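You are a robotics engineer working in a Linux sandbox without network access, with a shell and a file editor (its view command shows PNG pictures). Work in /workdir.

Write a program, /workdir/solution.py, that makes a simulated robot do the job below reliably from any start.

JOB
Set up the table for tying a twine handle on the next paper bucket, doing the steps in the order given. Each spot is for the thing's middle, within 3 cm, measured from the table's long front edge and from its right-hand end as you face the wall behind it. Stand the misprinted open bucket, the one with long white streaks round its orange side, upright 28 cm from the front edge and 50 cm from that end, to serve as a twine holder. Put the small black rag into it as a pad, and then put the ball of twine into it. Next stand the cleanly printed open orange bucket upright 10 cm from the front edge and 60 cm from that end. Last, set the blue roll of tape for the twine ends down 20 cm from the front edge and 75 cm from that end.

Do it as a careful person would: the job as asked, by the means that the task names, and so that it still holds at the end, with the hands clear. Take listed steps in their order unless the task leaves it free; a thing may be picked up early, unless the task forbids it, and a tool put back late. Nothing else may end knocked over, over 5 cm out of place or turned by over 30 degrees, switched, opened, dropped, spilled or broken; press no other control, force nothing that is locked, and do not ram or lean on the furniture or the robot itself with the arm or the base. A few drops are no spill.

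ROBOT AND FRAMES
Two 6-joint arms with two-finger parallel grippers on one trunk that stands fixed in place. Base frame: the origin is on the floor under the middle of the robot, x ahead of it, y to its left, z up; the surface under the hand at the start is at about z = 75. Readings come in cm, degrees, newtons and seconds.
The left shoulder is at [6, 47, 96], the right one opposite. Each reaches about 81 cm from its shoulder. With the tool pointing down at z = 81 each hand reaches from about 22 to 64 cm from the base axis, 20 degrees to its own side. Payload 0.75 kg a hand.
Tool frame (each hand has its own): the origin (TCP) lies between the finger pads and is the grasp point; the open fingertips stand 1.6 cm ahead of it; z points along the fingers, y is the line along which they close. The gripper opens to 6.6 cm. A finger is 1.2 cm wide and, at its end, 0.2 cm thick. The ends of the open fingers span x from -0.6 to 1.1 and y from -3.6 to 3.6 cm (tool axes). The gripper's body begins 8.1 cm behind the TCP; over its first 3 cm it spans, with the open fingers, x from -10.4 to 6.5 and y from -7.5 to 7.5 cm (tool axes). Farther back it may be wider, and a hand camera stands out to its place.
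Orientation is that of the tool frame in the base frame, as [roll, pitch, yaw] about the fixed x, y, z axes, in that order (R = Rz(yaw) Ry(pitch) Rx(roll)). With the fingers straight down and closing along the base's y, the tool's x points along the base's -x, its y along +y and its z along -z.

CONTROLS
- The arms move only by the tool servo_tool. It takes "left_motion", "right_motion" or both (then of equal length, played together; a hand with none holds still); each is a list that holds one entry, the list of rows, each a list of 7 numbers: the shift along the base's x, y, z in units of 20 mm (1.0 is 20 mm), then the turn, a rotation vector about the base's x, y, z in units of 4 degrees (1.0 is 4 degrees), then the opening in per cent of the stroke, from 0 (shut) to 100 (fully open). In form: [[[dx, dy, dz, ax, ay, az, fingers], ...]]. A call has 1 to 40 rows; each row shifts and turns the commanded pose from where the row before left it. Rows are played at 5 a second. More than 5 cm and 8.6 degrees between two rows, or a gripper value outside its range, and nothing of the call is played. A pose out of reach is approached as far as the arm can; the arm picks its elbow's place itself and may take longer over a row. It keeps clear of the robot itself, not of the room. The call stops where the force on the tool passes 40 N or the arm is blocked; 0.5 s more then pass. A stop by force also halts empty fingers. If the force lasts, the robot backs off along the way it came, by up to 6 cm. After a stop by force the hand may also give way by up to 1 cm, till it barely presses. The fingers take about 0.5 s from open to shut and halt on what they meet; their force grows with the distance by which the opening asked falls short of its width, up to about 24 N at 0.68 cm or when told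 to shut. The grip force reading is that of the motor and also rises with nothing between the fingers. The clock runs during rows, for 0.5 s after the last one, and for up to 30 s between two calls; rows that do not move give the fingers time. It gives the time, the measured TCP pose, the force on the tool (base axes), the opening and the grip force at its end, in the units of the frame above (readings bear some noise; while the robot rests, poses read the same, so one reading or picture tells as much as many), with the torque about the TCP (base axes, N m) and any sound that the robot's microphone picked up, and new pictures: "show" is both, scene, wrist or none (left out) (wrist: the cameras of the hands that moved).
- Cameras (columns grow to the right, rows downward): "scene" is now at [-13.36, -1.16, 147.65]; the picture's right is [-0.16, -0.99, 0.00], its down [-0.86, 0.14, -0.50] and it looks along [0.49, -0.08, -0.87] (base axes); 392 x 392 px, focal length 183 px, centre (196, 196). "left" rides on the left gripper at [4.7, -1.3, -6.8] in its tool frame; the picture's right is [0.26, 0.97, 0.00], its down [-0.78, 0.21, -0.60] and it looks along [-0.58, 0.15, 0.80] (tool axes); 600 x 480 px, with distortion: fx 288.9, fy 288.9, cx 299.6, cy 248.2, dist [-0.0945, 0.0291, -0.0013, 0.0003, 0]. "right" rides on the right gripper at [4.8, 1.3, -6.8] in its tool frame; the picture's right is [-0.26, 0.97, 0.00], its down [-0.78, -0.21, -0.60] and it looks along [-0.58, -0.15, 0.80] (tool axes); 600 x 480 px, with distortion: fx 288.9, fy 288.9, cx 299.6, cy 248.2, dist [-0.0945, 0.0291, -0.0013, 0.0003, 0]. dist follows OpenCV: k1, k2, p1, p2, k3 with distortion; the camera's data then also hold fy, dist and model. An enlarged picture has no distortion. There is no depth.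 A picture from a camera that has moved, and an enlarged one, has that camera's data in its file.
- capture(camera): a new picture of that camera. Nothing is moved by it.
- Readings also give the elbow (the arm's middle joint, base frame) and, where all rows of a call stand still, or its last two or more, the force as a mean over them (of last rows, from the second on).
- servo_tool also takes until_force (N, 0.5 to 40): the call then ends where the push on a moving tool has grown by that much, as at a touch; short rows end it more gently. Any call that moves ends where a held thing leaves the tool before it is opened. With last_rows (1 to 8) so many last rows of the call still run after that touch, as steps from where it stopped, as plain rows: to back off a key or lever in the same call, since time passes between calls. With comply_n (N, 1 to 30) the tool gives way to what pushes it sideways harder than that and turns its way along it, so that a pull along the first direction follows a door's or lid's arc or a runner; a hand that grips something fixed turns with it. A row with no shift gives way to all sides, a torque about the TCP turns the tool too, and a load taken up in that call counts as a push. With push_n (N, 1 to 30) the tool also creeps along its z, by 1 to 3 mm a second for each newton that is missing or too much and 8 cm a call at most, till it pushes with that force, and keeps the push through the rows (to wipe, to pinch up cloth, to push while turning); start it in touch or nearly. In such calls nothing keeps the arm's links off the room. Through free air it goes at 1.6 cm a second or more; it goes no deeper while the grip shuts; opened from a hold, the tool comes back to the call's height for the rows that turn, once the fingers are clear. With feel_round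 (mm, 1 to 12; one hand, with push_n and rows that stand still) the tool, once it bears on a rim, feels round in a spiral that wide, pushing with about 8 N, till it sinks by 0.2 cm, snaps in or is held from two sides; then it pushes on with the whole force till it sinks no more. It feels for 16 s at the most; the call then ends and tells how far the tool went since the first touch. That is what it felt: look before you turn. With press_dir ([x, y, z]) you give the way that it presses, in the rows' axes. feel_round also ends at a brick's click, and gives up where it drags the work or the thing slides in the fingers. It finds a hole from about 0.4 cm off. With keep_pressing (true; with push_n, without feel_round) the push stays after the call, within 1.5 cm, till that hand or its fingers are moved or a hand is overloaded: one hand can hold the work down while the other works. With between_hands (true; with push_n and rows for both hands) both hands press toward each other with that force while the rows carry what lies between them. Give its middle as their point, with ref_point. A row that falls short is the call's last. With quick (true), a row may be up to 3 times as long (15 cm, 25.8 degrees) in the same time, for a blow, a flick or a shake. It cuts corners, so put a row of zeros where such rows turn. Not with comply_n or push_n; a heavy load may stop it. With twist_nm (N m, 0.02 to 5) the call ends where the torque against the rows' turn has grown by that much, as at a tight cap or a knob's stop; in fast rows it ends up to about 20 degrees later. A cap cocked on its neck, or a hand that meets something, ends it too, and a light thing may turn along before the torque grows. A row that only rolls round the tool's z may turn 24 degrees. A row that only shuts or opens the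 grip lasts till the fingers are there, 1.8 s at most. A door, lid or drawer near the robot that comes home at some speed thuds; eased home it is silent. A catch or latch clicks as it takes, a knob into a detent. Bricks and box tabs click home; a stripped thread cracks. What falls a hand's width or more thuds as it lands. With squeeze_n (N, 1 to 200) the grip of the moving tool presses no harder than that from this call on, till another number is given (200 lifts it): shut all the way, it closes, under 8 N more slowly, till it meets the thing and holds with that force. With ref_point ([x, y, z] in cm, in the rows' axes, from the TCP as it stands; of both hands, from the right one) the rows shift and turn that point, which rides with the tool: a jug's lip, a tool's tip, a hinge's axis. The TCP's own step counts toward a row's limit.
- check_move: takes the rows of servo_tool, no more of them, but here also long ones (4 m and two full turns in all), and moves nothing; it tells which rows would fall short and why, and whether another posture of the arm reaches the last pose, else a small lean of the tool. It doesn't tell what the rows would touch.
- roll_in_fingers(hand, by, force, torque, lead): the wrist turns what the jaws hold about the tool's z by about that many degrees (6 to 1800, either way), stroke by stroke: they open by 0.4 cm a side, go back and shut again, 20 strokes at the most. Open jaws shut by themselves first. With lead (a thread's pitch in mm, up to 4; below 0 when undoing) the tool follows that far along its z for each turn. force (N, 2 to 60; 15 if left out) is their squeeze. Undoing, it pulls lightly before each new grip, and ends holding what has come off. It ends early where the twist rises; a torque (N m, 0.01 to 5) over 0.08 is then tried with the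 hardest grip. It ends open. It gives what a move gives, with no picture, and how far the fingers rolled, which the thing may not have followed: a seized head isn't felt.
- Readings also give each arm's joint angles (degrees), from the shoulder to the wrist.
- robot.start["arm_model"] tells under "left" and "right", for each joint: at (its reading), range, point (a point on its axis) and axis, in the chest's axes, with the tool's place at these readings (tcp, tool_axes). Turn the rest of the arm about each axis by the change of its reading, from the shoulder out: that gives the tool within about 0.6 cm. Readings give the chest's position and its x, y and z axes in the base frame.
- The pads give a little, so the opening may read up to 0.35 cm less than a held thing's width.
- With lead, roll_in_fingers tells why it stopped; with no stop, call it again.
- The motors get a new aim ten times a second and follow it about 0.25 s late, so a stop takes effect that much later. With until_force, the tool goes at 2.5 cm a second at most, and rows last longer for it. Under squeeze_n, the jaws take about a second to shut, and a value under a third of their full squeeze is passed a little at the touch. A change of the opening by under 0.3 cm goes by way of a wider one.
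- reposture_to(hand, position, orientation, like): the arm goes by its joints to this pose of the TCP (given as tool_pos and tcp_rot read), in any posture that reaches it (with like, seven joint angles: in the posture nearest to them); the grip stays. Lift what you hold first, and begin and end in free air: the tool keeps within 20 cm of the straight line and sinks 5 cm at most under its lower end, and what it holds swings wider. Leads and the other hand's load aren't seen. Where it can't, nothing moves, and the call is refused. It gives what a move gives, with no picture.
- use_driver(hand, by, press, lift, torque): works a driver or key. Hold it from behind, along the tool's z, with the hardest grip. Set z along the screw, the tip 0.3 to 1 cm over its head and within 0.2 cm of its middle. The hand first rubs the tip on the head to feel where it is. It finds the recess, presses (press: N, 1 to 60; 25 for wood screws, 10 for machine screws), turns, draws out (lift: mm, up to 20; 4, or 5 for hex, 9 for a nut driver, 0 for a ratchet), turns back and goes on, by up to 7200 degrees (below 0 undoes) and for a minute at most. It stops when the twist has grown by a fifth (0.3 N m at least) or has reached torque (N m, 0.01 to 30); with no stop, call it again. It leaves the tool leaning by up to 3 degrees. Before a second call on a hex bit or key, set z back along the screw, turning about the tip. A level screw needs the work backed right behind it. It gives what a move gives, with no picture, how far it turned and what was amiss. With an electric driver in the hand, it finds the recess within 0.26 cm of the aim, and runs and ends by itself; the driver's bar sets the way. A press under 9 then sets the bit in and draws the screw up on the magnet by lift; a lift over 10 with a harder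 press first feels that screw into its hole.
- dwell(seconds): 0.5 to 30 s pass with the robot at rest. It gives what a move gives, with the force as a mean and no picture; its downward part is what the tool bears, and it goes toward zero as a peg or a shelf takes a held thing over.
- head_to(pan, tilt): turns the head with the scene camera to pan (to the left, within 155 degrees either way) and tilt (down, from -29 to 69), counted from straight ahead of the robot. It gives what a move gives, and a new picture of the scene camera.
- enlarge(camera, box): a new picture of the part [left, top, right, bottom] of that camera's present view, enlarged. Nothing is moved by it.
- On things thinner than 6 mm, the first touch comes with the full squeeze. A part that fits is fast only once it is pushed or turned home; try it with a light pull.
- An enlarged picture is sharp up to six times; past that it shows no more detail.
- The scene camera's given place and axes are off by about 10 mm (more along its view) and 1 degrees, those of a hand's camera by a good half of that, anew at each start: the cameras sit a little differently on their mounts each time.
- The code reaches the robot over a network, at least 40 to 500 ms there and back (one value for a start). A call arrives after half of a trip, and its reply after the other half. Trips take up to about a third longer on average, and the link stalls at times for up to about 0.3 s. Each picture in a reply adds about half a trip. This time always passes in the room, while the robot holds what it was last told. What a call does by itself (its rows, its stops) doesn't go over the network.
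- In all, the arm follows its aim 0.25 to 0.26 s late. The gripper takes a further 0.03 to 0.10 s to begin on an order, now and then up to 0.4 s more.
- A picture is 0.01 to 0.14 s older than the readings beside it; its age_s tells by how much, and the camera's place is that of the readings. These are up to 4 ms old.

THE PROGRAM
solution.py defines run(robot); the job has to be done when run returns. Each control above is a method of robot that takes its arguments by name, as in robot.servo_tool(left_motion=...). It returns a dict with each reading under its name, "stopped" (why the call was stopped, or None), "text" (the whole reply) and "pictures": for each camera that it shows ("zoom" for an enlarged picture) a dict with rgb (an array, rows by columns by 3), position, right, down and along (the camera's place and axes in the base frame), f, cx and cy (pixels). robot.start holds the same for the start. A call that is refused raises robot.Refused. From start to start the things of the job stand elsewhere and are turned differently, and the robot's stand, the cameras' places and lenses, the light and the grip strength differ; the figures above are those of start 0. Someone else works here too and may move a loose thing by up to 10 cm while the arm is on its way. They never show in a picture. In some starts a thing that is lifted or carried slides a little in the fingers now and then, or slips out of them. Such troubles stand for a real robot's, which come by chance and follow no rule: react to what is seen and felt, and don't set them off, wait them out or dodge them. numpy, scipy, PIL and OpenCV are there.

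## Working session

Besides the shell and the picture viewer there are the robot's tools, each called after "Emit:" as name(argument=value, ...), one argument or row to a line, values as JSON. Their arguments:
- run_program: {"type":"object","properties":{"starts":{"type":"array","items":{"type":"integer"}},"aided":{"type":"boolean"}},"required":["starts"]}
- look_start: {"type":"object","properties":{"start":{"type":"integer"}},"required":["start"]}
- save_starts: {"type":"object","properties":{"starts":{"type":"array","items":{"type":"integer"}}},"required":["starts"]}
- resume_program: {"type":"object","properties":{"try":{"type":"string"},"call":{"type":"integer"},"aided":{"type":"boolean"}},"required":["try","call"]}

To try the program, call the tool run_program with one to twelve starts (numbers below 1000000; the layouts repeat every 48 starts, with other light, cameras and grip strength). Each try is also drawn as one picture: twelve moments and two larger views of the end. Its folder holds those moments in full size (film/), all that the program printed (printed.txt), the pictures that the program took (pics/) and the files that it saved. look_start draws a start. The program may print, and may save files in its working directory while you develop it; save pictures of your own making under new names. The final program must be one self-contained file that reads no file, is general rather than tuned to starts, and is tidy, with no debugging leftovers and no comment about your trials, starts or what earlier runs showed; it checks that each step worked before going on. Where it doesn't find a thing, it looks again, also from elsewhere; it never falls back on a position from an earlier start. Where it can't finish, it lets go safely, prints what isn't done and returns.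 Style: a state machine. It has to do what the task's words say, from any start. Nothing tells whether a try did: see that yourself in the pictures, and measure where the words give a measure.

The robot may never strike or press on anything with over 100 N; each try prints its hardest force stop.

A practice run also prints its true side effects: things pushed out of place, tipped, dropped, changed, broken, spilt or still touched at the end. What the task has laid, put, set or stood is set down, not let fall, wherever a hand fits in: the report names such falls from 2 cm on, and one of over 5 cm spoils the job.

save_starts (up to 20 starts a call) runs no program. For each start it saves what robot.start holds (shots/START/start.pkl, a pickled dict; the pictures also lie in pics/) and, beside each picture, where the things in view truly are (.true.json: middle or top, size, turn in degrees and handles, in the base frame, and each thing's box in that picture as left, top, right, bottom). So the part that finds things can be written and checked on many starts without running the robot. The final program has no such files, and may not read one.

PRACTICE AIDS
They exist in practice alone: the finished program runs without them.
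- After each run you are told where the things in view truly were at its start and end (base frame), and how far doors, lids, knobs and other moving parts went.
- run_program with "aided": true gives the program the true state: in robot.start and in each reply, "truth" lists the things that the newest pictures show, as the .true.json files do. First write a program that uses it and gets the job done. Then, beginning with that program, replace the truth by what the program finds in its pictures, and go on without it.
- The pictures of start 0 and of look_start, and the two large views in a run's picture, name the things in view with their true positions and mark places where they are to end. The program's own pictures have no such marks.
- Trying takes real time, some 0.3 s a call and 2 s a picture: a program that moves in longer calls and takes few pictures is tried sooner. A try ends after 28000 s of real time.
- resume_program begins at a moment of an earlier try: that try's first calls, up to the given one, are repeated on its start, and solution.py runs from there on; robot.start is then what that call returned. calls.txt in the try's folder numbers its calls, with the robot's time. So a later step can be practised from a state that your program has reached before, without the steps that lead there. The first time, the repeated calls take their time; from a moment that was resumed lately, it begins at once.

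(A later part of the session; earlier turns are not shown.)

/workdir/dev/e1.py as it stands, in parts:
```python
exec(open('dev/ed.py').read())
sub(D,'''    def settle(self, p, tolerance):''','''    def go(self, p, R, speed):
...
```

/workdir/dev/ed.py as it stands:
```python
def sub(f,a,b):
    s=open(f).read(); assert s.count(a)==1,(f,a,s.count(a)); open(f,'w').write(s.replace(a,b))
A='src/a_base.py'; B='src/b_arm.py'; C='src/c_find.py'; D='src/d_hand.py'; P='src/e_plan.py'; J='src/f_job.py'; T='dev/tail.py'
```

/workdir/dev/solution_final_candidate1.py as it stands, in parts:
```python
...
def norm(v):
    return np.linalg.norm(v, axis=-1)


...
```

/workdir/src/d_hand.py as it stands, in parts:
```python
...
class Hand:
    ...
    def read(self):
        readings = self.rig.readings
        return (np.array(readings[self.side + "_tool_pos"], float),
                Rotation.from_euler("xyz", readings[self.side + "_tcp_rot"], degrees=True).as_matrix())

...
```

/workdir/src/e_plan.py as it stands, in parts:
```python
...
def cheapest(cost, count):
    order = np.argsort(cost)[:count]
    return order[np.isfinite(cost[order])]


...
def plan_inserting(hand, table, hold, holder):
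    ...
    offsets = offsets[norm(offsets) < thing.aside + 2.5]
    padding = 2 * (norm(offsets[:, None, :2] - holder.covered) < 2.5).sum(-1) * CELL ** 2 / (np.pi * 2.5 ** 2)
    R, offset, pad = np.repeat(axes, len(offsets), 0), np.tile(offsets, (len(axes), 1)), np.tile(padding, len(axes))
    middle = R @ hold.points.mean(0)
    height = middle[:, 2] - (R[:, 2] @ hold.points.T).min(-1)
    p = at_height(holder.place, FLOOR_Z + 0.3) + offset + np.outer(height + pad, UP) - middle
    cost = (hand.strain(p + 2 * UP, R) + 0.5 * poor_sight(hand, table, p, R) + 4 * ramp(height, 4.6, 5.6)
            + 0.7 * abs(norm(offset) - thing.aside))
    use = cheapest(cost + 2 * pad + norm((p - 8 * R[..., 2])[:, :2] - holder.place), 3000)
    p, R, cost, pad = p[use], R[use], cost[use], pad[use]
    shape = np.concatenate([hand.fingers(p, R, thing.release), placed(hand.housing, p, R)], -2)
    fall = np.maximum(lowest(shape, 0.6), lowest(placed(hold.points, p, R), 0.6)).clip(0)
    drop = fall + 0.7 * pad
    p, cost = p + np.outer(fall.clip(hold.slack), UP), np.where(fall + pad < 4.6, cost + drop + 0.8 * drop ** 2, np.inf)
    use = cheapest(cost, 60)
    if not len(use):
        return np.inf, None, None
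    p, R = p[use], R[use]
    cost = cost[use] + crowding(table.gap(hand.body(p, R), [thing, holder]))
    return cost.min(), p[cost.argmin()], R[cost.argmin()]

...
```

```bash
cd /workdir && cat src/d_hand.py; cat dev/ballsum.py; cat dev/build.sh; cat dev/sum.py
```

```text
# ---------------------------------------------------------------- the robot

PARK = {"left": np.array([26.0, 36.0, 112.0]), "right": np.array([30.0, -38.0, 108.0])}
FULL_STRETCH, FULL_BEND = 58.0, 117.0        # from shoulder to wrist; of the wrist, in degrees
SAG, BORNE = 0.6, 1.3                        # how far a sinking hand stays above its command; how much more if borne
FULL_SQUEEZE = 200
NO_LOAD = np.zeros((0, 3))


class Setback(Exception):
    """A move or a look that did not work out."""


def tool_axes(lean, yaw):
    """Fingers down, turned by yaw degrees, then leaned by a level rotation vector."""
    return turn(lean) @ turn(np.radians(yaw)[..., None] * UP) @ DOWN


def posture(side, p, R):
    """Lean and yaw of a tool, with the yaw counted on from the arm's bearing, and the roll of its wrist."""
    lean = unit(np.cross(R[..., 2], UP)) * np.arccos(np.clip(-R[..., 2:, 2], -1, 1))
    arm = bearing(p - HAND_LENGTH * R[..., 2] - SHOULDER[side])
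    roll = wrap(bearing((turn(-lean) @ R)[..., 1]) - 90 - arm, 360)
    return lean, arm + roll, roll


def finger_points(width, side, grow=0.0):
    """Corners of a finger's cross-sections in the tool frame, from the tip back."""
    depths = np.linspace(-1.58, 8.1, 10)
    x0, x1, y0, y1 = (np.interp(depths, (-1.58, 4.4, 5.3, 8.1), sizes) for sizes in
                      ((-0.2, -2.3, -2.6, -3.0), (0.76, 2.2, 3.0, 2.6), (0.0, 0.6, 0.6, 0.6), (0.25, 2.8, 3.0, 3.2)))
    return np.concatenate([np.stack([x, side * (width / 2 + y), grow - depths], -1)
                           for x in (x0 - grow, x1 + grow) for y in (y0 - grow, y1 + grow)])


class Rig:
    """The link to the robot, its latest readings, and where the cloth's checks lie."""

    def __init__(self, robot):
        self.robot, self.readings, self.phase = robot, robot.start, None

    def call(self, name, **arguments):
        try:
            reply = getattr(self.robot, name)(**arguments)
        except self.robot.Refused as refusal:
            raise Setback(f"{name} was refused: {refusal}")
        if "left_tool_pos" in reply:
            self.readings = reply
        return reply

    def align(self, view, phase, drift=0.0):
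        """Shifts a camera that has drifted that far from its expected place onto the nearest fitting check."""
        if self.phase is None:
            self.phase = phase + drift
        view.C = view.C + at_height(wrap(phase + drift - self.phase, CHECK) - drift, 0)


def count_checks(colours, buckets):
    """Shifts a camera by whole checks where it shows known buckets that far off."""
    for known in buckets:
        for seen in find_buckets(colours, (known - 6, known + 6)):
            colours.view.C = colours.view.C + at_height(np.round((known - seen) / CHECK) * CHECK, 0)
            return


class Head:
    """The scene camera, kept aimed at the work and used through enlarged pictures."""

    def __init__(self, rig):
        self.rig, self.frame, self.correction, self.cloth = rig, None, None, None

    def enlarged(self, points):
        uv = self.frame.project(points)
        middle, half = (uv.max(0) + uv.min(0)) / 2, np.ptp(uv, axis=0).max() / 2
        edges = np.clip(np.r_[middle - half, middle + half], 0, self.frame.size[0]).round()
        return View(self.rig.call("enlarge", camera="scene", box=edges.astype(int).tolist())["pictures"]["zoom"])

    def aim(self, pan, tilt, points, buckets):
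        """Turns the head and finds its true pose from the cloth round the points; False if that fails."""
        self.frame = View(self.rig.call("head_to", pan=pan, tilt=tilt)["pictures"]["scene"])
        view = self.enlarged(points)
        given = view.R, view.C
        fit = fit_cloth(view, True)
        if fit:
            self.rig.align(view, fit[0])
            self.cloth = view.cloth_colour
            count_checks(Colours(view, self.cloth), buckets)
            self.correction = given[0].T @ view.R, view.C - given[1]
            self.correct(self.frame)
        return bool(fit)

    def correct(self, view):
        view.R, view.C = view.R @ self.correction[0], view.C + self.correction[1]
        return view

    def look(self, points):
        return Colours(self.correct(self.enlarged(points)), self.cloth)


class Hand:
    """An arm with its gripper and camera. Poses are true ones unless they are called read or command."""

    def __init__(self, rig, side):
        self.rig, self.side, self.error, self.sag = rig, side, PoseError(side), SAG
        self.command, self.opening, self.cloths, self.load = self.read(), 100, [], NO_LOAD
        k = 1 if side == "left" else -1
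        axes = [[0.256 * k, 0.967, 0], [-0.7755, 0.205 * k, -0.597], [-0.577, 0.153 * k, 0.802]]
        drawn = Rotation.from_matrix(axes).as_matrix(), np.array([4.75, -1.25 * k, -6.77])
        self.mount = fit_mount(rig.robot.start["pictures"][side], drawn) or drawn
        self.housing = np.concatenate([
            box((-2.4, 0, 2.4), (-7.5, -6.2, 6.2, 7.5), (-8.1, -10.5)), box((-3.5, 3.5), np.linspace(-5, 5, 7), -8.1),
            box(np.linspace(-11.7, -4.5, 6), (-2.1, 2.1), -9.4), box(-11.7, (-2.1, 2.1), (-11.5, -13.5)),
            box((4.5, 5.5, 6.5), (-0.3 * k, -2.5 * k), (-7.0, -9.3)), ring(4.5, -14, 8), ring(4.5, -HAND_LENGTH, 8)])

    def read(self):
        readings = self.rig.readings
        return (np.array(readings[self.side + "_tool_pos"], float),
                Rotation.from_euler("xyz", readings[self.side + "_tcp_rot"], degrees=True).as_matrix())

    def pose(self):
        return self.error.to_true(*self.read())

    def width(self):
        return self.rig.readings[self.side + "_gripper_width"]

    def look(self, picture=None, buckets=()):
        """Takes a picture and learns the hand's true pose from the cloth in it; None till cloth was seen."""
        view = View(picture or self.rig.call("capture", camera=self.side)["pictures"][self.side])
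        p, R = self.pose()
        view.R, view.C = self.mount[0] @ R.T, p + R @ self.mount[1]
        covers = [finger_points(self.width(), side, 0.3) for side in (-1, 1)] + [self.load]
        fit = fit_cloth(view, not self.cloths)
        if fit:
            self.cloths.append(view.cloth_colour)
            R = view.R.T @ self.mount[0]
            self.rig.align(view, fit[0], (view.C - R @ self.mount[1] - p)[:2])
        if not self.cloths:
            return None
        colours = Colours(view, np.median(self.cloths, 0))
        colours.hide(*[placed(points, view.C - R @ self.mount[1], R) for points in covers])
        if fit:
            count_checks(colours, buckets)
            self.error.add(self.read(), (view.C - R @ self.mount[1], R), max(1, 700 / fit[1]) ** 2)
        return colours

    # What poses cost and what they touch; these take arrays of poses.

    def fingers(self, p, R, opening):
        return placed(np.concatenate([finger_points(FULL_OPENING * opening / 100, side) for side in (-1, 1)]), p, R)

    def body(self, p, R):
        """Points on the gripper's housing and the underside of the forearm."""
        elbow, wrist = arm_points(self.side, p, R)
        forearm = [wrist + share * (elbow - wrist) + 4.5 * unit(np.cross(wrist - elbow, UP) * way / FOREARM - UP)
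                   for share in (0.15, 0.35, 0.55, 0.75) for way in (-2, 0, 2)]
        return np.concatenate([placed(self.housing, p, R), np.stack(forearm, -2)], -2)

    def silhouettes(self):
        """Sets of points whose convex hulls cover the arm and its load as they are now."""
        p, R = self.pose()
        elbow, wrist = arm_points(self.side, p, R)
        joint = box(*[(-4, 4)] * 3)
        return [self.fingers(p, R, self.opening), placed(self.housing, p, R), placed(self.load, p, R),
                np.r_[elbow + joint, wrist + joint]]

    def roughly_read(self, p, R):
        error = self.error.at(p.mean(0), R[len(R) // 2])
        return p - error[:3], turn(-error[3:]) @ R

    def stretch(self, p, R):
        """The line from shoulder to wrist, the forearm's direction, and the bend of the wrist in degrees."""
        elbow, wrist = arm_points(self.side, p, R)
        forearm = unit(wrist - elbow)
        return wrist - SHOULDER[self.side], forearm, np.degrees(np.arccos((forearm * R[..., 2]).sum(-1).clip(-1, 1)))

    def strain(self, p, R):
        """Zero for an easy posture, growing towards the arm's limits, infinite beyond them."""
        p, R = self.roughly_read(p, R)
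        span, _, bend = self.stretch(p, R)
        shares = np.array([ramp(norm(span), 51, FULL_STRETCH), ramp(bend, 35, 22), ramp(bend, 105, FULL_BEND),
                           ramp(abs(posture(self.side, p, R)[2]), 100, 150)])
        return np.where(shares.max(0) < 1, 3 * (shares ** 3).sum(0), np.inf)

    def eased(self, p, R):
        """The poses, leaned where they would overstretch the arm or overbend its wrist."""
        for _ in range(12):
            span, forearm, bend = self.stretch(*self.roughly_read(p, R))
            too_far = np.clip(norm(span) - (FULL_STRETCH - 0.3), 0, 2)[:, None] / HAND_LENGTH
            too_bent = np.radians(np.clip(bend - (FULL_BEND - 1), 0, 4))[:, None]
            R = turn(unit(np.cross(R[..., 2], span)) * too_far + unit(np.cross(R[..., 2], forearm)) * too_bent) @ R
        return p, R

    def between(self, *keys):
        """Poses in short steps through the key poses, never across the end of the wrist's roll."""
        marks = [np.r_[p, np.hstack(posture(self.side, p, R)[:2])] for p, R in keys]
        steps = [marks[0]]
        for a, b in zip(marks, marks[1:]):
            count = max(norm((b - a)[:3]) / 1.5, (np.degrees(norm((b - a)[3:6])) + abs(b - a)[6]) / 4)
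            steps += list(np.linspace(a, b, int(np.ceil(count - 0.01)) + 1)[1:])
        steps = np.array(steps)
        return steps[:, :3], tool_axes(steps[:, 3:6], steps[:, 6])

    # Moving.

    def play(self, commands, speed, rest=1, **settings):
        """Plays rows through the commands at `speed` cm a row; returns why that ended early, if it did."""
        rows, last = [], self.command
        for p, R in commands:
            shift, swing = p - last[0], np.degrees(rotvec(R @ last[1].T))
            count = int(max(np.ceil(norm(shift) / speed), np.ceil(norm(swing) / min(3 * speed, 8)), 1))
            rows += [np.r_[shift / 2 / count, swing / 4 / count, self.opening].tolist()] * count
            last = p, R
        rows += [[0, 0, 0, 0, 0, 0, self.opening]] * rest
        for first in range(0, len(rows), 40):
            reply = self.rig.call("servo_tool", **{self.side + "_motion": [rows[first:first + 40]]}, **settings)
            if reply["stopped"] or "out of reach" in reply["text"]:
                self.command = self.read()
                return reply["stopped"] or "out of reach"
        self.command = last
        return None

    def follow(self, path, speed):
        stride = max(int(speed / 1.5), 1)
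        poses = list(zip(*path))[::-1][:-1:stride][::-1]
        trouble = self.play([self.error.to_read(p, R) for p, R in poses], speed)
        if trouble:
            raise Setback(f"the {self.side} arm stopped: {trouble}")

    def go(self, p, R, speed):
        self.follow(self.eased(*self.between(self.pose(), (p, R))), speed)

    def settle(self, p, tolerance):
        """Commands beyond the arm's lag till the tool is at p, pressing lightly at most; returns how far off it stays."""
        for _ in range(4):
            lead = self.command[0] + p - self.pose()[0] - self.read()[0]
            aim = self.read()[0] + at_height(lead, max(lead[2], -self.sag - BORNE))
            if norm(aim - self.command[0]) < tolerance or norm(lead[:2]) > 3.2 or lead[2] > 6:
                break
            trouble = self.play([(aim, self.command[1])], 1.0)
            if trouble and trouble != "out of reach":
                raise Setback(f"the {self.side} arm stopped: {trouble}")
        return norm(p - self.pose()[0])

    def lower(self, p, R):
        """Goes down to a pose in ever shorter moves, each led by the last one's lag; False if borne before that.

        The force reading is mostly friction, so a touch is told from how far the hand stays above its command.
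        """
        start, sag = self.pose(), self.sag
        way = start[0] - p
        for left in (15, 12, 9, 6, 3.5, 1.5, 0):
            if left < norm(way) - 1 or left == 0:
                share = left / max(norm(way), 1)
                lead = at_height(np.clip(self.command[0] - self.read()[0], -1.1, 1.1), -sag)
                self.go(p + share * way + lead, turn(share * rotvec(start[1] @ R.T)) @ R, 1.0)
                above = self.read()[0][2] - self.command[0][2]
                if above > self.sag + BORNE:
                    return False
                if left > 3:
                    self.sag = np.clip(above, SAG, min(self.sag + 0.6, 3 * SAG))
                sag = np.clip(above, -0.3, self.sag + 0.4)
        return True

    def unload(self):
        """Takes the arm's push off what the hand has come down on, so that it does not sink as it opens."""
        self.play([(at_height(self.command[0], self.read()[0][2] + 1), self.command[1])], 1.0)

    def grip(self, opening, squeeze=FULL_SQUEEZE):
        """Moves the fingers, once more if a stop has halted them; returns the width that they reach."""
        self.opening = opening
        if self.play([], 1.0, rest=3, squeeze_n=squeeze):
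            self.play([], 1.0, rest=3)
        return self.width()


import glob,re,sys,numpy as np
for d in sorted(glob.glob(f'/workdir/runs/{sys.argv[1]}_*')):
    L=open(d+'/dev.txt').read().split('\n')
    on=False; out=[]; seq=[]; sheds=0
    for l in L:
        m=re.search(r'STATE (\w+) (\w+)',l)
        if m:
            if m[1]=='take': on=m[2]=='ball'; seq=[]; sheds=0; rel=None
            if m[1]=='check' and m[2]=='ball' and seq:
                z=re.search(r"centre': \[(.*?)\]",l)[1].split(',')[2]; tl=re.search(r"tilt': (\d+)",l)
                s=np.array(seq); out.append(f"x{s[0,4]:.1f} d{s[0,1]:.1f}>{s[-1,1]:.1f} w{s[0,0]:.2f}>{s[-1,0]:.2f} ln{s[0,3]:.0f}>{s[-1,3]:.0f} z{s[-1,2]:.1f}>{z.strip()} tl{tl and tl[1]} g{sheds}"); seq=[]; on=False
        if on and 'squeeze_n' in l: sheds+=1
        m=re.search(r'ln(\d+).* w([\d.]+) t[\d.]+ HELD\[(.*?)\] z([\d.]+)',l)
        if on and m and float(m[2])>1: seq.append((float(m[2]),float(m[3].split()[2]),float(m[4]),float(m[1]),float(m[3].split()[0])))
    print(d.split('start')[1],' | '.join(out))
#!/bin/bash
cd /workdir
if [ "$1" = final ]; then cat src/*.py > solution.py; else cat src/*.py dev/tail.py > solution.py; fi
python3 -c "import ast;ast.parse(open('solution.py').read())"; wc -l solution.py
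import sys,glob,re,numpy as np
for d in sorted(glob.glob(f'/workdir/runs/{sys.argv[1]}_*')):
    L=open(d+'/dev.txt').read().split('\n'); out=[]; st=''
    for l in L:
        m=re.search(r'STATE (take|put) (\w+)',l)
        if m: st=m[1][0]+m[2][:1].upper()
        m=re.search(r'LOWERED (\w+) \[(.*)\]',l)
        if m:
            v=np.array(m[2].split(),float); out.append(f"{st}{'' if m[1]=='True' else '!'}{np.hypot(*v[:2]):.1f}/{v[2]:.1f}")
    print(d.split('start')[1],' '.join(out))
```

```bash
cd /workdir && python3 dev/ballsum.py 050; echo; python3 dev/ballsum.py 051; grep -n "^[A-Z_, ]* = " src/c_find.py; cat dev/tail.py | head -120
```

```text
4251 x0.1 d2.1>2.1 w5.56>5.56 ln25>22 z79.7>78.6 tl0 g3 | x0.5 d2.7>3.1 w5.43>5.24 ln9>22 z81.1>80.2 tl9 g3
4443 x0.4 d2.8>2.9 w5.52>5.49 ln24>22 z79.2>78.6 tl0 g3 | x0.5 d2.1>2.1 w5.52>5.52 ln8>19 z81.5>79.9 tl8 g3
4465 x-1.1 d2.6>2.5 w5.81>5.77 ln31>32 z82.8>79.9 tl16 g3
4525 x-0.4 d2.1>2.3 w5.56>5.59 ln16>32 z82.7>80.0 tl3 g3
4570 x-0.3 d2.0>2.2 w5.56>5.56 ln17>32 z82.3>80.3 tl30 g3
4631 x-0.6 d2.1>2.2 w5.80>5.80 ln16>22 z81.7>79.9 tl15 g3
4668 x0.8 d1.8>1.7 w5.60>5.60 ln16>32 z82.4>79.9 tl17 g3
4733 x1.3 d1.4>1.6 w5.61>5.58 ln16>15 z80.3>78.6 tl0 g3 | x0.6 d2.6>2.4 w5.51>5.51 ln7>20 z80.9>79.9 tl20 g3

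4827 x-0.1 d2.4>2.5 w5.62>5.62 ln25>22 z79.6>78.6 tl0 g3 | x0.1 d1.9>1.9 w5.65>5.63 ln9>18 z82.2>79.5 tl1 g3
4877 x-0.2 d2.0>2.6 w5.85>5.70 ln16>14 z79.4>78.6 tl0 g3 | x0.1 d2.1>3.2 w5.78>5.39 ln1>21 z81.5>80.1 tl48 g3
4927 x0.4 d1.9>2.1 w5.76>5.62 ln16>14 z79.9>78.6 tl0 g3 | x0.2 d2.3>2.7 w5.74>5.57 ln8>17 z81.7>80.3 tl3 g3
4946 x0.5 d2.0>2.2 w5.64>5.61 ln1>23 z81.6>80.1 tl13 g3
4996 x0.1 d2.0>2.1 w5.75>5.77 ln16>13 z80.0>78.6 tl0 g3 | x0.1 d2.1>2.2 w5.73>5.68 ln9>22 z82.6>80.5 tl6 g3
5047 x-0.0 d2.0>2.1 w5.69>5.69 ln16>14 z80.4>78.6 tl0 g3 | x-0.3 d2.0>2.2 w5.76>5.69 ln16>17 z82.5>80.4 tl24 g3
5105 x-0.0 d1.9>1.9 w5.56>5.56 ln16>14 z80.1>78.6 tl0 g3 | x0.1 d2.5>2.6 w5.48>5.48 ln18>21 z82.9>80.9 tl22 g3
5156 x0.2 d2.1>2.4 w5.53>5.53 ln16>14 z79.9>78.6 tl0 g3 | x0.4 d2.4>2.4 w5.47>5.43 ln1>24 z82.2>80.8 tl26 g3
5209 x0.0 d2.0>2.1 w5.68>5.68 ln16>31 z82.8>79.5 tl2 g3
5262 x0.6 d2.1>2.3 w5.83>5.70 ln1>23 z82.0>80.4 tl10 g3
3:RIM_Z, RIM_R, FOOT_R, FLOOR_Z = TABLE_Z + 14.4, 8.7, 6.9, TABLE_Z + 0.6
4:BALL_R = 3.7
5:TAPE_R, CORE_R, TAPE_Z = 5.6, 3.8, TABLE_Z + 2.5
6:RAG_Z = TABLE_Z + 1.3
7:FRONT_STRIP = 0.9                            # bare wood between the front edge and the cloth
8:CELL = 0.2                                   # grid step of the searches


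# ======== development logging ========
import pickle, time
_F = open('dev.txt', 'w'); _T = {}; _N = [0]; _LOOKS = []
_NAME = {'misprinted bucket': 'misprinted bucket', 'clean bucket': 'blank bucket', 'rag': 'rag', 'ball of twine': 'ball of twine', 'tape': 'masking tape'}
np.set_printoptions(precision=2, suppress=True, linewidth=200)
def _log(*a): print(_N[0], *a, file=_F, flush=True)
def _note(r):
    for t in (r.get('truth') or [])[::-1]: _T[t['name']] = dict(t, at=_N[0])
def _tr(n):
    t = _T.get(_NAME.get(n, n))
    return None if t is None else {k: t[k] for k in ('at', 'centre', 'tilt', 'corners') if k in t}
def _wrap(cls, name, after):
    f = getattr(cls, name)
    def g(self, *a, **k):
        r = f(self, *a, **k); after(self, r, *a, **k); return r
    setattr(cls, name, g)
def _call(self, r, name, **k):
    old = dict(_T); _N[0] += 1; _note(r)
    j = _J[0] if _J else None
    for n in _NAME.values():
        if n in old and _T[n]['at'] == _N[0] and norm(np.array(_T[n]['centre']) - old[n]['centre']) > 0.25 and not (j and j.hold and _NAME[j.thing.name] == n):
            _log('   MOVED', n, old[n]['centre'], old[n]['at'], _T[n]['centre'])
    extra = [l for l in r['text'].split('\n') if not l.startswith(('left_', 'right_', 'time', 'chest', 'head', 'left joints', 'right joints'))]
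    if name == 'servo_tool' and extra: _log('   TEXT', extra)
_wrap(Rig, 'call', _call)
_J = []; _OFF = [np.zeros(2)]
def _held(h, p, R):
    j = _J[0]
    t = j.thing and j.hand is h and h.opening == 0 and _tr(j.thing.name)
    return f'HELD{(np.array(t["centre"]) + at_height(_OFF[0], 0) - p) @ R} z{t["centre"][2]} tl{t.get("tilt")}' if t and t['at'] == _N[0] else ''
def _play(self, r, commands, speed, rest=1, **k):
    d = self.rig.readings; s = self.side; p, R = self.pose(); lean, yaw, roll = posture(s, p, R)
    _log(f'  {s[0]} p{p} ln{np.degrees(norm(lean)):.0f} yw{yaw:.0f} lag{self.read()[0]-self.command[0]} F{d[s+"_force"]} w{self.width()} t{d["time_s"]}', _held(self, p, R), k or '', r or '')
_wrap(Hand, 'play', _play)
_look = Hand.look
def _hlook(self, *a, **k):
    p, R = self.pose(); n = len(self.cloths); r = _look(self, *a, **k); q, S = self.pose()
    _log(f'  look {self.side[0]}', f'innov{q-p} {np.degrees(rotvec(S@R.T))}' if len(self.cloths) > n else 'NO CLOTH')
    if r is not None: _LOOKS.append(dict(n=_N[0], cam=self.side, R=r.view.R, C=r.view.C, cloth=np.median(self.cloths, 0), pose=(q, S), width=self.width(), load=self.load, truth=dict(_T), fit=len(self.cloths) > n))
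    return r
Hand.look = _hlook
_wrap(Head, 'look', lambda self, r, *a: _LOOKS.append(dict(n=_N[0], cam='zoom', R=r.view.R, C=r.view.C, cloth=self.cloth, truth=dict(_T))))
for _c in (Bucket, Ball, Tape, Rag):
    def _found(self, r, colours, area, table):
        t = _tr(self.name)
        if r and t and t['at'] == _N[0] and isinstance(self, Bucket): _OFF[0] = self.place - t['centre'][:2]
        _log(f'   find {self.name}:', r, self.place, getattr(self, 'axis', ''), '' if t is None or self.place is None else f'err{self.place - t["centre"][:2]} at{t["at"]} z{t["centre"][2]} tilt{t.get("tilt")}')
    _wrap(_c, 'find', _found)
for _f in ('rim_share', 'floor_patch', 'streakiness', 'find_corner', 'find_stack'):
    def _mk(name, f):
        def g(*a, **k):
            r = f(*a, **k); _log('   ', name, (len(r) * CELL ** 2, r.mean(0) if len(r) else '') if name == 'floor_patch' and r is not None else r); return r
        return g
    globals()[_f] = _mk(_f, globals()[_f])
_ps = plan_step
def plan_step(hands, table):
    t0 = time.process_time(); r = _ps(hands, table); _log('   plan', r[0].name, r[2].side, r[1], r[3], f'{time.process_time()-t0:.1f}s'); return r
_pp = Job.withdraw
def _withdraw(self):
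    _log('   before release', _tr(self.thing.name)); _pp(self)
Job.withdraw = _withdraw
for _s in ('survey', 'identify', 'choose', 'search', 'reach', 'take', 'carry', 'put', 'check', 'recover', 'give_up'):
    def _mk(name, f):
        def g(self):
            _log('STATE', name, self.thing and self.thing.name, self.thing and _tr(self.thing.name) or '')
            try: return f(self)
            except Setback as e: _log('SETBACK', e); raise
        return g
    setattr(Job, _s, _mk(_s, getattr(Job, _s)))
def run(robot):
    _note(robot.start); j = Job(robot); _J.append(j)
    try: j.run()
    finally:
        _log('END', j.table.corner, j.table.stacks, len(j.table.heap)); pickle.dump((_LOOKS, j.table.corner, j.table.heap), open('looks.pkl', 'wb'))
_wrap(Hand, 'lower', lambda self, r, p, R: _log('   LOWERED', r, self.pose()[0] - p))
```

```bash
cd /workdir && rm -rf dev/src_bak4 && cp -r src dev/src_bak4 && python3 - <<'E'
exec(open('dev/ed.py').read())
sub(P,"use = cheapest(cost + 2 * pad + norm((p - 8 * R[..., 2])[:, :2] - holder.place), 3000)","use = cheapest(cost + norm((p - 8 * R[..., 2])[:, :2] - holder.place), 3000)")
sub(P,"drop = fall + 0.7 * pad","drop = fall + 0.3 * pad")
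E
dev/build.sh; sed -n 1,80p dev/mc.py
```

```text
1784 solution.py
# usage: mc.py seed seconds  k:m ...   (step k, thing m moved by the worker)
exec(open('/workdir/dev/lib.py').read())
seed=int(sys.argv[1]); rng=np.random.default_rng(seed); T0=time.time(); kinds=[tuple(map(int,a.split(':'))) for a in sys.argv[3:]]
J={}
while time.time()-T0<float(sys.argv[2]):
    i=int(rng.choice([0,9,13,2,23,4,7,3,8,16,12,25,29,20,27,31])); k,m=kinds[rng.integers(len(kinds))]
    try:
        if i not in J: j=fake_job(i); J[i]=j,[t.place.copy() for t in j.table.things]
    except FileNotFoundError: continue
    j,P=J[i]; t=j.table
    for n,th in enumerate(t.things): th.place=P[n].copy() if n>=k else t.goal(th); th.done=n<k
    g=table_grid((-6,6),(-6,6),CELL).reshape(-1,3); a=heading(rng.uniform(-60,40)); j.holder.covered=g[(abs(g@a)<5.5)&(abs(np.cross(g,a)[:,2])<3.2)][:,:2] if k==2 else np.zeros((0,2))
    th=t.things[m]
    for _ in range(200):
        d=rng.uniform(4.5,10)*heading(rng.uniform(0,360))[:2]; th.place=P[m]+d
        near=os.environ.get('NEAR') and t.gap(th.outline(),[th])>float(os.environ['NEAR'])
        if not near and t.gap(th.outline(),[th])>0.3 and th.place[0]>t.corner[0]+th.radius and norm(t.heap-th.place).min()>th.radius: break
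    else: continue
    t0=time.time(); tag=f'{k}:{m} {th.name[:5]} L{i} {d.round(0)} {th.place.round(0)}'
    try:
        x,n,h,place=plan_step(j.hands,t); c=plan_move(h,t,x,place)[0]; direct=place is None or x.spot is not None and norm(place-t.goal(x))<.1
        print(tag,h.side[0],f'{c:.1f}','CLEAR '+x.name[:5]+str((place-x.place).round(0)) if x is not t.step() else 'direct' if direct else 'relay',f'{time.time()-t0:.0f}s',flush=True)
    except Setback: print(tag,'FAIL',f'{time.time()-t0:.0f}s',flush=True)
```

Emit:
run_program(
  starts=[4827,5209,4996,5047,5105,4465,4525,4668],
  aided=true,
)

```text
start 4827: the program ran to its end; ended at 334 s after 172 calls; force stops 0; side effects: ball of twine was let fall 2 cm into its place; picture: runs/052_start4827/film.png
truly, at the start (base frame, cm): misprinted bucket middle [37.9, -8.9, 82.2], turned -90.0 degrees; work table middle [61.4, 61.4, 37.5], turned -90.0 degrees; rag middle [65.3, -33.0, 76.3], its own corners [[63.6, -28.7, 76.4], [66.0, -38.3, 76.4], [65.5, -37.7, 75.3], [63.1, -28.0, 75.3]], 33% lying open; ball of twine middle [57.0, 9.0, 78.6], turned -90.0 degrees; blank bucket middle [37.2, 13.7, 82.2], turned -68.0 degrees; masking tape middle [57.5, 28.2, 76.2], turned -95.0 degrees; twine length middle [33.7, -28.0, 75.1]; twine length middle [38.2, -29.3, 76.7]; twine length middle [43.3, -24.2, 75.8]; twine length middle [38.3, -29.5, 76.6]; twine length middle [39.3, -30.1, 77.3]; twine length middle [38.4, -29.6, 76.5]; twine length middle [43.3, -26.6, 76.8]; twine length middle [38.3, -29.6, 76.4]; twine length middle [43.9, -24.4, 75.8]; twine length middle [47.0, -22.2, 76.1]
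truly, at the end (base frame, cm): misprinted bucket middle [52.4, -8.1, 82.2], turned -117.0 degrees; work table middle [61.4, 61.4, 37.5], turned -90.0 degrees; rag middle [52.9, -11.0, 77.6], its own corners [[55.6, -10.9, 79.3], [48.0, -9.2, 77.3], [49.5, -11.1, 76.1], [56.5, -13.3, 76.3]], 40% lying open; ball of twine middle [54.6, -5.2, 79.5], turned -134.0 degrees; blank bucket middle [34.7, 2.1, 82.2], turned -70.0 degrees; masking tape middle [45.5, 16.9, 76.2], turned -162.0 degrees; finished bucket middle [42.0, 47.9, 96.1], turned 60.0 degrees; finished bucket middle [42.0, 47.9, 95.2], turned 50.0 degrees; finished bucket middle [42.0, 47.9, 94.3], turned 70.0 degrees; finished bucket middle [42.0, 47.9, 93.5], turned 40.0 degrees; finished bucket middle [42.0, 47.9, 92.6], turned 80.0 degrees; finished bucket middle [42.0, 47.9, 90.8], turned 30.0 degrees; finished bucket middle [42.0, 47.9, 90.0], turned 70.0 degrees; finished bucket middle [42.0, 47.9, 88.2], turned 90.0 degrees; finished bucket middle [42.0, 47.9, 87.4], turned 70.0 degrees; finished bucket middle [42.0, 47.9, 86.5], turned 40.0 degrees
The misprinted bucket stands 0.3 cm from its spot.
The rag is in the holder.
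The ball of twine is in the holder.
The clean bucket stands 0.1 cm from its spot.
The tape stands 0.8 cm from its spot.
The table is set up.

start 5209: the program ran to its end; ended at 279 s after 141 calls; force stops 0; side effects: ball of twine was let fall 3 cm into its place; picture: runs/052_start5209/film.png
truly, at the start (base frame, cm): misprinted bucket middle [34.0, 3.0, 82.2], turned -90.0 degrees; work table middle [61.4, 71.4, 37.5], turned -90.0 degrees; rag middle [65.3, -23.0, 76.3], its own corners [[63.6, -18.6, 76.4], [66.0, -28.3, 76.4], [65.5, -27.6, 75.3], [63.1, -18.0, 75.3]], 33% lying open; ball of twine middle [57.0, 19.0, 78.6], turned -90.0 degrees; blank bucket middle [34.8, 23.2, 82.2], turned 8.0 degrees; masking tape middle [60.7, 32.3, 76.2], turned -72.0 degrees; twine length middle [40.1, -11.6, 75.1]; twine length middle [33.7, -18.0, 75.1]; twine length middle [38.2, -19.3, 76.7]; twine length middle [39.3, -20.1, 77.3]; twine length middle [38.4, -19.5, 76.6]; twine length middle [38.4, -19.6, 76.5]; twine length middle [38.3, -19.6, 76.4]; finished bucket middle [42.0, 57.9, 96.1], turned 60.0 degrees; twine length middle [43.3, -16.6, 76.8]; twine length middle [43.3, -14.2, 75.8]
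truly, at the end (base frame, cm): misprinted bucket middle [52.8, 1.3, 82.2], turned -90.0 degrees; work table middle [61.4, 71.4, 37.5], turned -90.0 degrees; rag middle [53.2, 3.9, 77.7], its own corners [[50.9, -0.2, 76.8], [57.0, 6.3, 79.9], [55.2, 7.1, 77.1], [52.7, 1.2, 76.2]], 33% lying open; ball of twine middle [55.5, -1.1, 79.8], turned -104.0 degrees; blank bucket middle [34.8, 12.0, 82.2], turned 6.0 degrees; masking tape middle [45.0, 26.6, 76.2], turned -74.0 degrees; finished bucket middle [42.0, 57.9, 96.1], turned 60.0 degrees; finished bucket middle [42.0, 57.9, 95.2], turned 50.0 degrees; finished bucket middle [42.0, 57.9, 94.3], turned 70.0 degrees; finished bucket middle [42.0, 57.9, 93.5], turned 40.0 degrees; finished bucket middle [42.0, 57.9, 92.6], turned 80.0 degrees; finished bucket middle [42.0, 57.9, 91.7], turned 60.0 degrees; finished bucket middle [42.0, 57.9, 90.8], turned 30.0 degrees; twine length middle [42.6, -35.1, 77.1]; finished bucket middle [42.0, 57.9, 90.0], turned 70.0 degrees; twine length middle [44.7, -37.0, 77.1]
The misprinted bucket stands 0.7 cm from its spot.
The rag is in the holder.
The ball of twine is in the holder.
The clean bucket stands 0.3 cm from its spot.
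The tape stands 0.2 cm from its spot.
The table is set up.

start 4996: the program ran to its end; ended at 387 s after 172 calls; force stops 0; side effects: none; picture: runs/052_start4996/film.png
truly, at the start (base frame, cm): misprinted bucket middle [29.0, -7.0, 82.2], turned -90.0 degrees; work table middle [56.4, 61.4, 37.5], turned -90.0 degrees; rag middle [60.3, -33.0, 76.3], its own corners [[58.6, -28.7, 76.4], [61.0, -38.3, 76.4], [60.5, -37.7, 75.3], [58.1, -28.0, 75.3]], 33% lying open; ball of twine middle [51.3, 8.1, 78.6], turned 75.0 degrees; blank bucket middle [34.4, 13.3, 82.2], turned 13.0 degrees; masking tape middle [55.4, 24.9, 76.2], turned -164.0 degrees; twine length middle [35.1, -21.6, 75.1]; twine length middle [38.3, -24.2, 75.8]; twine length middle [38.3, -26.6, 76.8]; twine length middle [38.9, -24.4, 75.8]; twine length middle [33.2, -29.3, 76.7]; twine length middle [42.0, -22.2, 76.1]; twine length middle [34.3, -30.1, 77.3]; twine length middle [33.3, -29.5, 76.6]; twine length middle [42.4, -22.4, 76.0]; twine length middle [33.4, -29.6, 76.5]
truly, at the end (base frame, cm): misprinted bucket middle [48.3, -8.6, 82.2], turned -88.0 degrees; work table middle [56.4, 61.4, 37.5], turned -90.0 degrees; rag middle [49.7, -7.9, 77.0], its own corners [[45.9, -11.2, 77.0], [54.7, -6.7, 76.8], [53.4, -4.1, 76.7], [46.7, -10.7, 76.1]], 37% lying open; ball of twine middle [51.8, -9.7, 80.5], turned -109.0 degrees; blank bucket middle [30.2, 1.9, 82.2], turned 14.0 degrees; masking tape middle [40.5, 16.9, 76.2], turned 136.0 degrees; finished bucket middle [37.0, 47.9, 96.1], turned 60.0 degrees; finished bucket middle [37.0, 47.9, 95.2], turned 50.0 degrees; finished bucket middle [37.0, 47.9, 94.3], turned 70.0 degrees;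 finished bucket middle [37.0, 47.9, 93.5], turned 40.0 degrees; finished bucket middle [37.0, 47.9, 92.6], turned 80.0 degrees; finished bucket middle [37.0, 47.9, 91.7], turned 60.0 degrees; finished bucket middle [37.0, 47.9, 90.8], turned 30.0 degrees; finished bucket middle [37.0, 47.9, 90.0], turned 70.0 degrees; finished bucket middle [37.0, 47.9, 89.1], turned 50.0 degrees; finished bucket middle [37.0, 47.9, 88.2], turned 90.0 degrees
The misprinted bucket stands 0.3 cm from its spot.
The rag is in the holder.
The ball of twine is in the holder.
The clean bucket stands 0.3 cm from its spot.
The tape stands 0.2 cm from its spot.
The table is set up.

start 5047: the program ran to its end; ended at 316 s after 169 calls; force stops 0; side effects: none; picture: runs/052_start5047/film.png
truly, at the start (base frame, cm): misprinted bucket middle [29.0, -7.0, 82.2], turned -90.0 degrees; work table middle [56.4, 61.4, 37.5], turned -90.0 degrees; rag middle [60.3, -33.0, 76.3], its own corners [[58.6, -28.7, 76.4], [61.0, -38.3, 76.4], [60.5, -37.7, 75.3], [58.1, -28.0, 75.3]], 33% lying open; ball of twine middle [48.9, 7.2, 78.6], turned -126.0 degrees; blank bucket middle [28.8, 12.0, 82.2], turned -92.0 degrees; masking tape middle [53.3, 25.5, 76.2], turned -31.0 degrees; twine length middle [35.1, -21.6, 75.1]; twine length middle [38.3, -24.2, 75.8]; twine length middle [42.0, -22.2, 76.1]; twine length middle [38.9, -24.4, 75.8]; twine length middle [38.3, -26.6, 76.8]; twine length middle [42.4, -22.4, 76.0]; twine length middle [33.2, -29.3, 76.7]; twine length middle [34.3, -30.1, 77.3]; twine length middle [33.3, -29.5, 76.6]; twine length middle [28.7, -28.0, 75.1]
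truly, at the end (base frame, cm): misprinted bucket middle [47.9, -8.6, 82.2], turned -87.0 degrees; work table middle [56.4, 61.4, 37.5], turned -90.0 degrees; rag middle [49.1, -10.0, 77.1], its own corners [[44.9, -6.6, 77.3], [51.5, -14.2, 78.1], [52.5, -13.5, 76.8], [45.2, -7.3, 76.1]], 35% lying open; ball of twine middle [50.4, -5.9, 80.1], turned -144.0 degrees; blank bucket middle [30.1, 2.0, 82.2], turned -93.0 degrees; masking tape middle [40.1, 16.5, 76.2], turned 53.0 degrees; finished bucket middle [37.0, 47.9, 96.1], turned 60.0 degrees; finished bucket middle [37.0, 47.9, 95.2], turned 50.0 degrees; finished bucket middle [37.0, 47.9, 94.3], turned 70.0 degrees; finished bucket middle [37.0, 47.9, 93.5], turned 40.0 degrees; finished bucket middle [37.0, 47.9, 92.6], turned 80.0 degrees; finished bucket middle [37.0, 47.9, 91.7], turned 60.0 degrees; finished bucket middle [37.0, 47.9, 90.8], turned 30.0 degrees; finished bucket middle [37.0, 47.9, 90.0], turned 70.0 degrees; finished bucket middle [37.0, 47.9, 89.1], turned 50.0 degrees; finished bucket middle [37.0, 47.9, 88.2], turned 90.0 degrees
The misprinted bucket stands 0.5 cm from its spot.
The rag is in the holder.
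The ball of twine is in the holder.
The clean bucket stands 0.3 cm from its spot.
The tape stands 0.3 cm from its spot.
The table is set up.

start 5105: the program ran to its end; ended at 317 s after 169 calls; force stops 0; side effects: none; picture: runs/052_start5105/film.png
truly, at the start (base frame, cm): misprinted bucket middle [29.0, -2.0, 82.2], turned -90.0 degrees; work table middle [56.4, 66.4, 37.5], turned -90.0 degrees; rag middle [60.3, -28.0, 76.3], its own corners [[58.6, -23.6, 76.4], [61.0, -33.3, 76.4], [60.5, -32.6, 75.3], [58.1, -23.0, 75.3]], 33% lying open; ball of twine middle [49.5, 12.2, 78.6], turned -5.0 degrees; blank bucket middle [31.5, 18.2, 82.2], turned -20.0 degrees; masking tape middle [53.1, 27.2, 76.2], turned -25.0 degrees; finished bucket middle [37.0, 52.9, 96.1], turned 60.0 degrees; finished bucket middle [37.0, 52.9, 95.2], turned 50.0 degrees; finished bucket middle [37.0, 52.9, 94.3], turned 70.0 degrees; finished bucket middle [37.0, 52.9, 93.5], turned 40.0 degrees; finished bucket middle [37.0, 52.9, 92.6], turned 80.0 degrees; finished bucket middle [37.0, 52.9, 91.7], turned 60.0 degrees; finished bucket middle [37.0, 52.9, 90.8], turned 30.0 degrees; finished bucket middle [37.0, 52.9, 90.0], turned 70.0 degrees; finished bucket middle [37.0, 52.9, 89.1], turned 50.0 degrees; finished bucket middle [37.0, 52.9, 88.2], turned 90.0 degrees
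truly, at the end (base frame, cm): misprinted bucket middle [47.9, -3.5, 82.2], turned -109.0 degrees; work table middle [56.4, 66.4, 37.5], turned -90.0 degrees; rag middle [49.4, -2.2, 76.9], its own corners [[44.7, -4.4, 77.1], [54.5, -2.6, 77.5], [53.4, 0.4, 76.4], [45.1, -3.8, 76.1]], 37% lying open; ball of twine middle [49.7, -0.2, 80.8], turned -144.0 degrees; blank bucket middle [30.4, 6.9, 82.2], turned -20.0 degrees; masking tape middle [40.4, 21.7, 76.2], turned -47.0 degrees; finished bucket middle [37.0, 52.9, 96.1], turned 60.0 degrees; finished bucket middle [37.0, 52.9, 95.2], turned 50.0 degrees; finished bucket middle [37.0, 52.9, 94.3], turned 70.0 degrees; finished bucket middle [37.0, 52.9, 93.5], turned 40.0 degrees; finished bucket middle [37.0, 52.9, 92.6], turned 80.0 degrees; finished bucket middle [37.0, 52.9, 91.7], turned 60.0 degrees; finished bucket middle [37.0, 52.9, 90.8], turned 30.0 degrees; finished bucket middle [37.0, 52.9, 90.0], turned 70.0 degrees; finished bucket middle [37.0, 52.9, 89.1], turned 50.0 degrees; finished bucket middle [37.0, 52.9, 88.2], turned 90.0 degrees
The misprinted bucket stands 0.5 cm from its spot.
The rag is in the holder.
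The ball of twine is in the holder.
The clean bucket stands 0.1 cm from its spot.
The tape stands 0.2 cm from its spot.
The table is set up.

start 4465: the program ran to its end; ended at 276 s after 143 calls; force stops 0; side effects: none; picture: runs/052_start4465/film.png
truly, at the start (base frame, cm): misprinted bucket middle [29.0, -2.0, 82.2], turned -90.0 degrees; work table middle [56.4, 66.4, 37.5], turned -90.0 degrees; rag middle [60.3, -28.0, 76.3], its own corners [[58.6, -23.7, 76.4], [61.0, -33.3, 76.4], [60.5, -32.7, 75.3], [58.1, -23.0, 75.3]], 33% lying open; ball of twine middle [53.7, 12.3, 78.6], turned -124.0 degrees; blank bucket middle [31.6, 18.2, 82.2], turned -20.0 degrees; masking tape middle [55.4, 29.9, 76.2], turned 99.0 degrees; finished bucket middle [37.0, 52.9, 96.1], turned 60.0 degrees; finished bucket middle [37.0, 52.9, 95.2], turned 50.0 degrees; finished bucket middle [37.0, 52.9, 94.3], turned 70.0 degrees; finished bucket middle [37.0, 52.9, 93.5], turned 40.0 degrees; finished bucket middle [37.0, 52.9, 92.6], turned 80.0 degrees; finished bucket middle [37.0, 52.9, 91.7], turned 60.0 degrees; finished bucket middle [37.0, 52.9, 90.8], turned 30.0 degrees; twine length middle [35.1, -16.6, 75.1]; finished bucket middle [37.0, 52.9, 90.0], turned 70.0 degrees; twine length middle [34.3, -25.1, 77.3]
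truly, at the end (base frame, cm): misprinted bucket middle [48.3, -3.4, 82.2], turned -108.0 degrees; work table middle [56.4, 66.4, 37.5], turned -90.0 degrees; rag middle [49.5, -2.2, 77.0], its own corners [[46.3, -6.1, 76.7], [54.4, -0.3, 77.5], [51.9, 2.3, 76.5], [45.6, -4.0, 76.1]], 41% lying open; ball of twine middle [50.6, -6.2, 80.4], turned -96.0 degrees; blank bucket middle [30.4, 6.8, 82.2], turned -21.0 degrees; masking tape middle [40.8, 22.1, 76.2], turned 44.0 degrees; finished bucket middle [37.0, 52.9, 96.1], turned 60.0 degrees; finished bucket middle [37.0, 52.9, 95.2], turned 50.0 degrees; finished bucket middle [37.0, 52.9, 94.3], turned 70.0 degrees; finished bucket middle [37.0, 52.9, 93.5], turned 40.0 degrees; finished bucket middle [37.0, 52.9, 92.6], turned 80.0 degrees; finished bucket middle [37.0, 52.9, 91.7], turned 60.0 degrees; finished bucket middle [37.0, 52.9, 90.8], turned 30.0 degrees; finished bucket middle [37.0, 52.9, 90.0], turned 70.0 degrees; finished bucket middle [37.0, 52.9, 89.1], turned 50.0 degrees; finished bucket middle [37.0, 52.9, 88.2], turned 90.0 degrees
The misprinted bucket stands 0.5 cm from its spot.
The rag is in the holder.
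The ball of twine is in the holder.
The clean bucket is 6 cm from where it was seen.
The clean bucket is 4 cm from where it was seen.
The clean bucket stands 0.1 cm from its spot.
The tape stands 0.4 cm from its spot.
The table is set up.

start 4525: the program ran to its end; ended at 279 s after 158 calls; force stops 0; side effects: none; picture: runs/052_start4525/film.png
truly, at the start (base frame, cm): misprinted bucket middle [29.0, -2.0, 82.2], turned -90.0 degrees; work table middle [56.4, 66.4, 37.5], turned -90.0 degrees; rag middle [60.3, -28.0, 76.3], its own corners [[58.6, -23.7, 76.4], [61.0, -33.3, 76.4], [60.5, -32.7, 75.3], [58.1, -23.0, 75.3]], 33% lying open; ball of twine middle [53.8, 15.2, 78.6], turned -98.0 degrees; blank bucket middle [29.4, 18.7, 82.2], turned 8.0 degrees; masking tape middle [57.6, 29.8, 76.2], turned -179.0 degrees; twine length middle [35.1, -16.6, 75.1]; twine length middle [34.3, -25.1, 77.3]; twine length middle [33.2, -24.3, 76.7]; twine length middle [38.3, -21.6, 76.8]; twine length middle [38.3, -19.2, 75.8]; twine length middle [33.3, -24.5, 76.6]; twine length middle [33.4, -24.6, 76.5]; twine length middle [38.9, -19.4, 75.8]; twine length middle [33.3, -24.6, 76.4]; twine length middle [28.7, -23.0, 75.1]
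truly, at the end (base frame, cm): misprinted bucket middle [48.3, -3.1, 82.2], turned -106.0 degrees; work table middle [56.4, 66.4, 37.5], turned -90.0 degrees; rag middle [49.7, -1.7, 77.1], its own corners [[45.3, -4.3, 76.9], [55.0, -1.7, 77.5], [53.4, 1.3, 76.6], [45.5, -3.2, 76.1]], 37% lying open; ball of twine middle [49.6, -6.3, 80.0], turned 8.0 degrees; blank bucket middle [30.2, 6.9, 82.2], turned 7.0 degrees; masking tape middle [40.4, 21.8, 76.2], turned 160.0 degrees; finished bucket middle [37.0, 52.9, 96.1], turned 60.0 degrees; finished bucket middle [37.0, 52.9, 95.2], turned 50.0 degrees; finished bucket middle [37.0, 52.9, 94.3], turned 70.0 degrees; finished bucket middle [37.0, 52.9, 93.5], turned 40.0 degrees; finished bucket middle [37.0, 52.9, 92.6], turned 80.0 degrees; finished bucket middle [37.0, 52.9, 91.7], turned 60.0 degrees; finished bucket middle [37.0, 52.9, 90.8], turned 30.0 degrees; finished bucket middle [37.0, 52.9, 90.0], turned 70.0 degrees; finished bucket middle [37.0, 52.9, 89.1], turned 50.0 degrees; finished bucket middle [37.0, 52.9, 88.2], turned 90.0 degrees
The misprinted bucket stands 0.3 cm from its spot.
The rag is in the holder.
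The ball of twine is in the holder.
The clean bucket stands 0.1 cm from its spot.
Setback: the fingers missed the tape.
The tape stands 0.2 cm from its spot.
The table is set up.

start 4668: the program ran to its end; ended at 273 s after 138 calls; force stops 0; side effects: none; picture: runs/052_start4668/film.png
truly, at the start (base frame, cm): misprinted bucket middle [34.9, 3.4, 82.2], turned -179.0 degrees; work table middle [61.4, 71.4, 37.5], turned -90.0 degrees; rag middle [65.3, -23.0, 76.3], its own corners [[63.6, -18.6, 76.4], [66.0, -28.3, 76.4], [65.5, -27.6, 75.3], [63.1, -18.0, 75.3]], 33% lying open; ball of twine middle [57.0, 20.4, 78.6], turned 91.0 degrees; blank bucket middle [35.3, 25.2, 82.2], turned 109.0 degrees; masking tape middle [58.3, 34.2, 76.2], turned 125.0 degrees; finished bucket middle [42.0, 57.9, 96.1], turned 60.0 degrees; finished bucket middle [42.0, 57.9, 95.2], turned 50.0 degrees; finished bucket middle [42.0, 57.9, 94.3], turned 70.0 degrees; twine length middle [40.1, -11.6, 75.1]; finished bucket middle [42.0, 57.9, 93.5], turned 40.0 degrees; twine length middle [33.7, -18.0, 75.1]; twine length middle [38.2, -19.3, 76.7]; finished bucket middle [42.0, 57.9, 92.6], turned 80.0 degrees; twine length middle [39.3, -20.1, 77.3]; twine length middle [38.4, -19.5, 76.6]
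truly, at the end (base frame, cm): misprinted bucket middle [53.6, 1.9, 82.2], turned -178.0 degrees; work table middle [61.4, 71.4, 37.5], turned -90.0 degrees; rag middle [54.4, 4.6, 77.8], its own corners [[51.6, 1.1, 77.0], [56.1, 8.3, 81.3], [57.0, 7.4, 77.1], [53.4, 1.4, 76.1]], 34% lying open; ball of twine middle [56.6, -0.2, 80.0], turned 110.0 degrees; blank bucket middle [34.7, 12.1, 82.2], turned 107.0 degrees; masking tape middle [45.3, 27.1, 76.2], turned 100.0 degrees; finished bucket middle [42.0, 57.9, 96.1], turned 60.0 degrees; finished bucket middle [42.0, 57.9, 95.2], turned 50.0 degrees; finished bucket middle [42.0, 57.9, 94.3], turned 70.0 degrees; finished bucket middle [42.0, 57.9, 93.5], turned 40.0 degrees; finished bucket middle [42.0, 57.9, 92.6], turned 80.0 degrees; finished bucket middle [42.0, 57.9, 91.7], turned 60.0 degrees; finished bucket middle [42.0, 57.9, 90.8], turned 30.0 degrees; finished bucket middle [42.0, 57.9, 90.0], turned 70.0 degrees; twine length middle [42.6, -35.1, 77.1]; finished bucket middle [42.0, 57.9, 89.1], turned 50.0 degrees
The misprinted bucket stands 0.8 cm from its spot.
The rag is in the holder.
The ball of twine is in the holder.
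The clean bucket stands 0.3 cm from its spot.
The tape stands 0.8 cm from its spot.
The table is set up.
```

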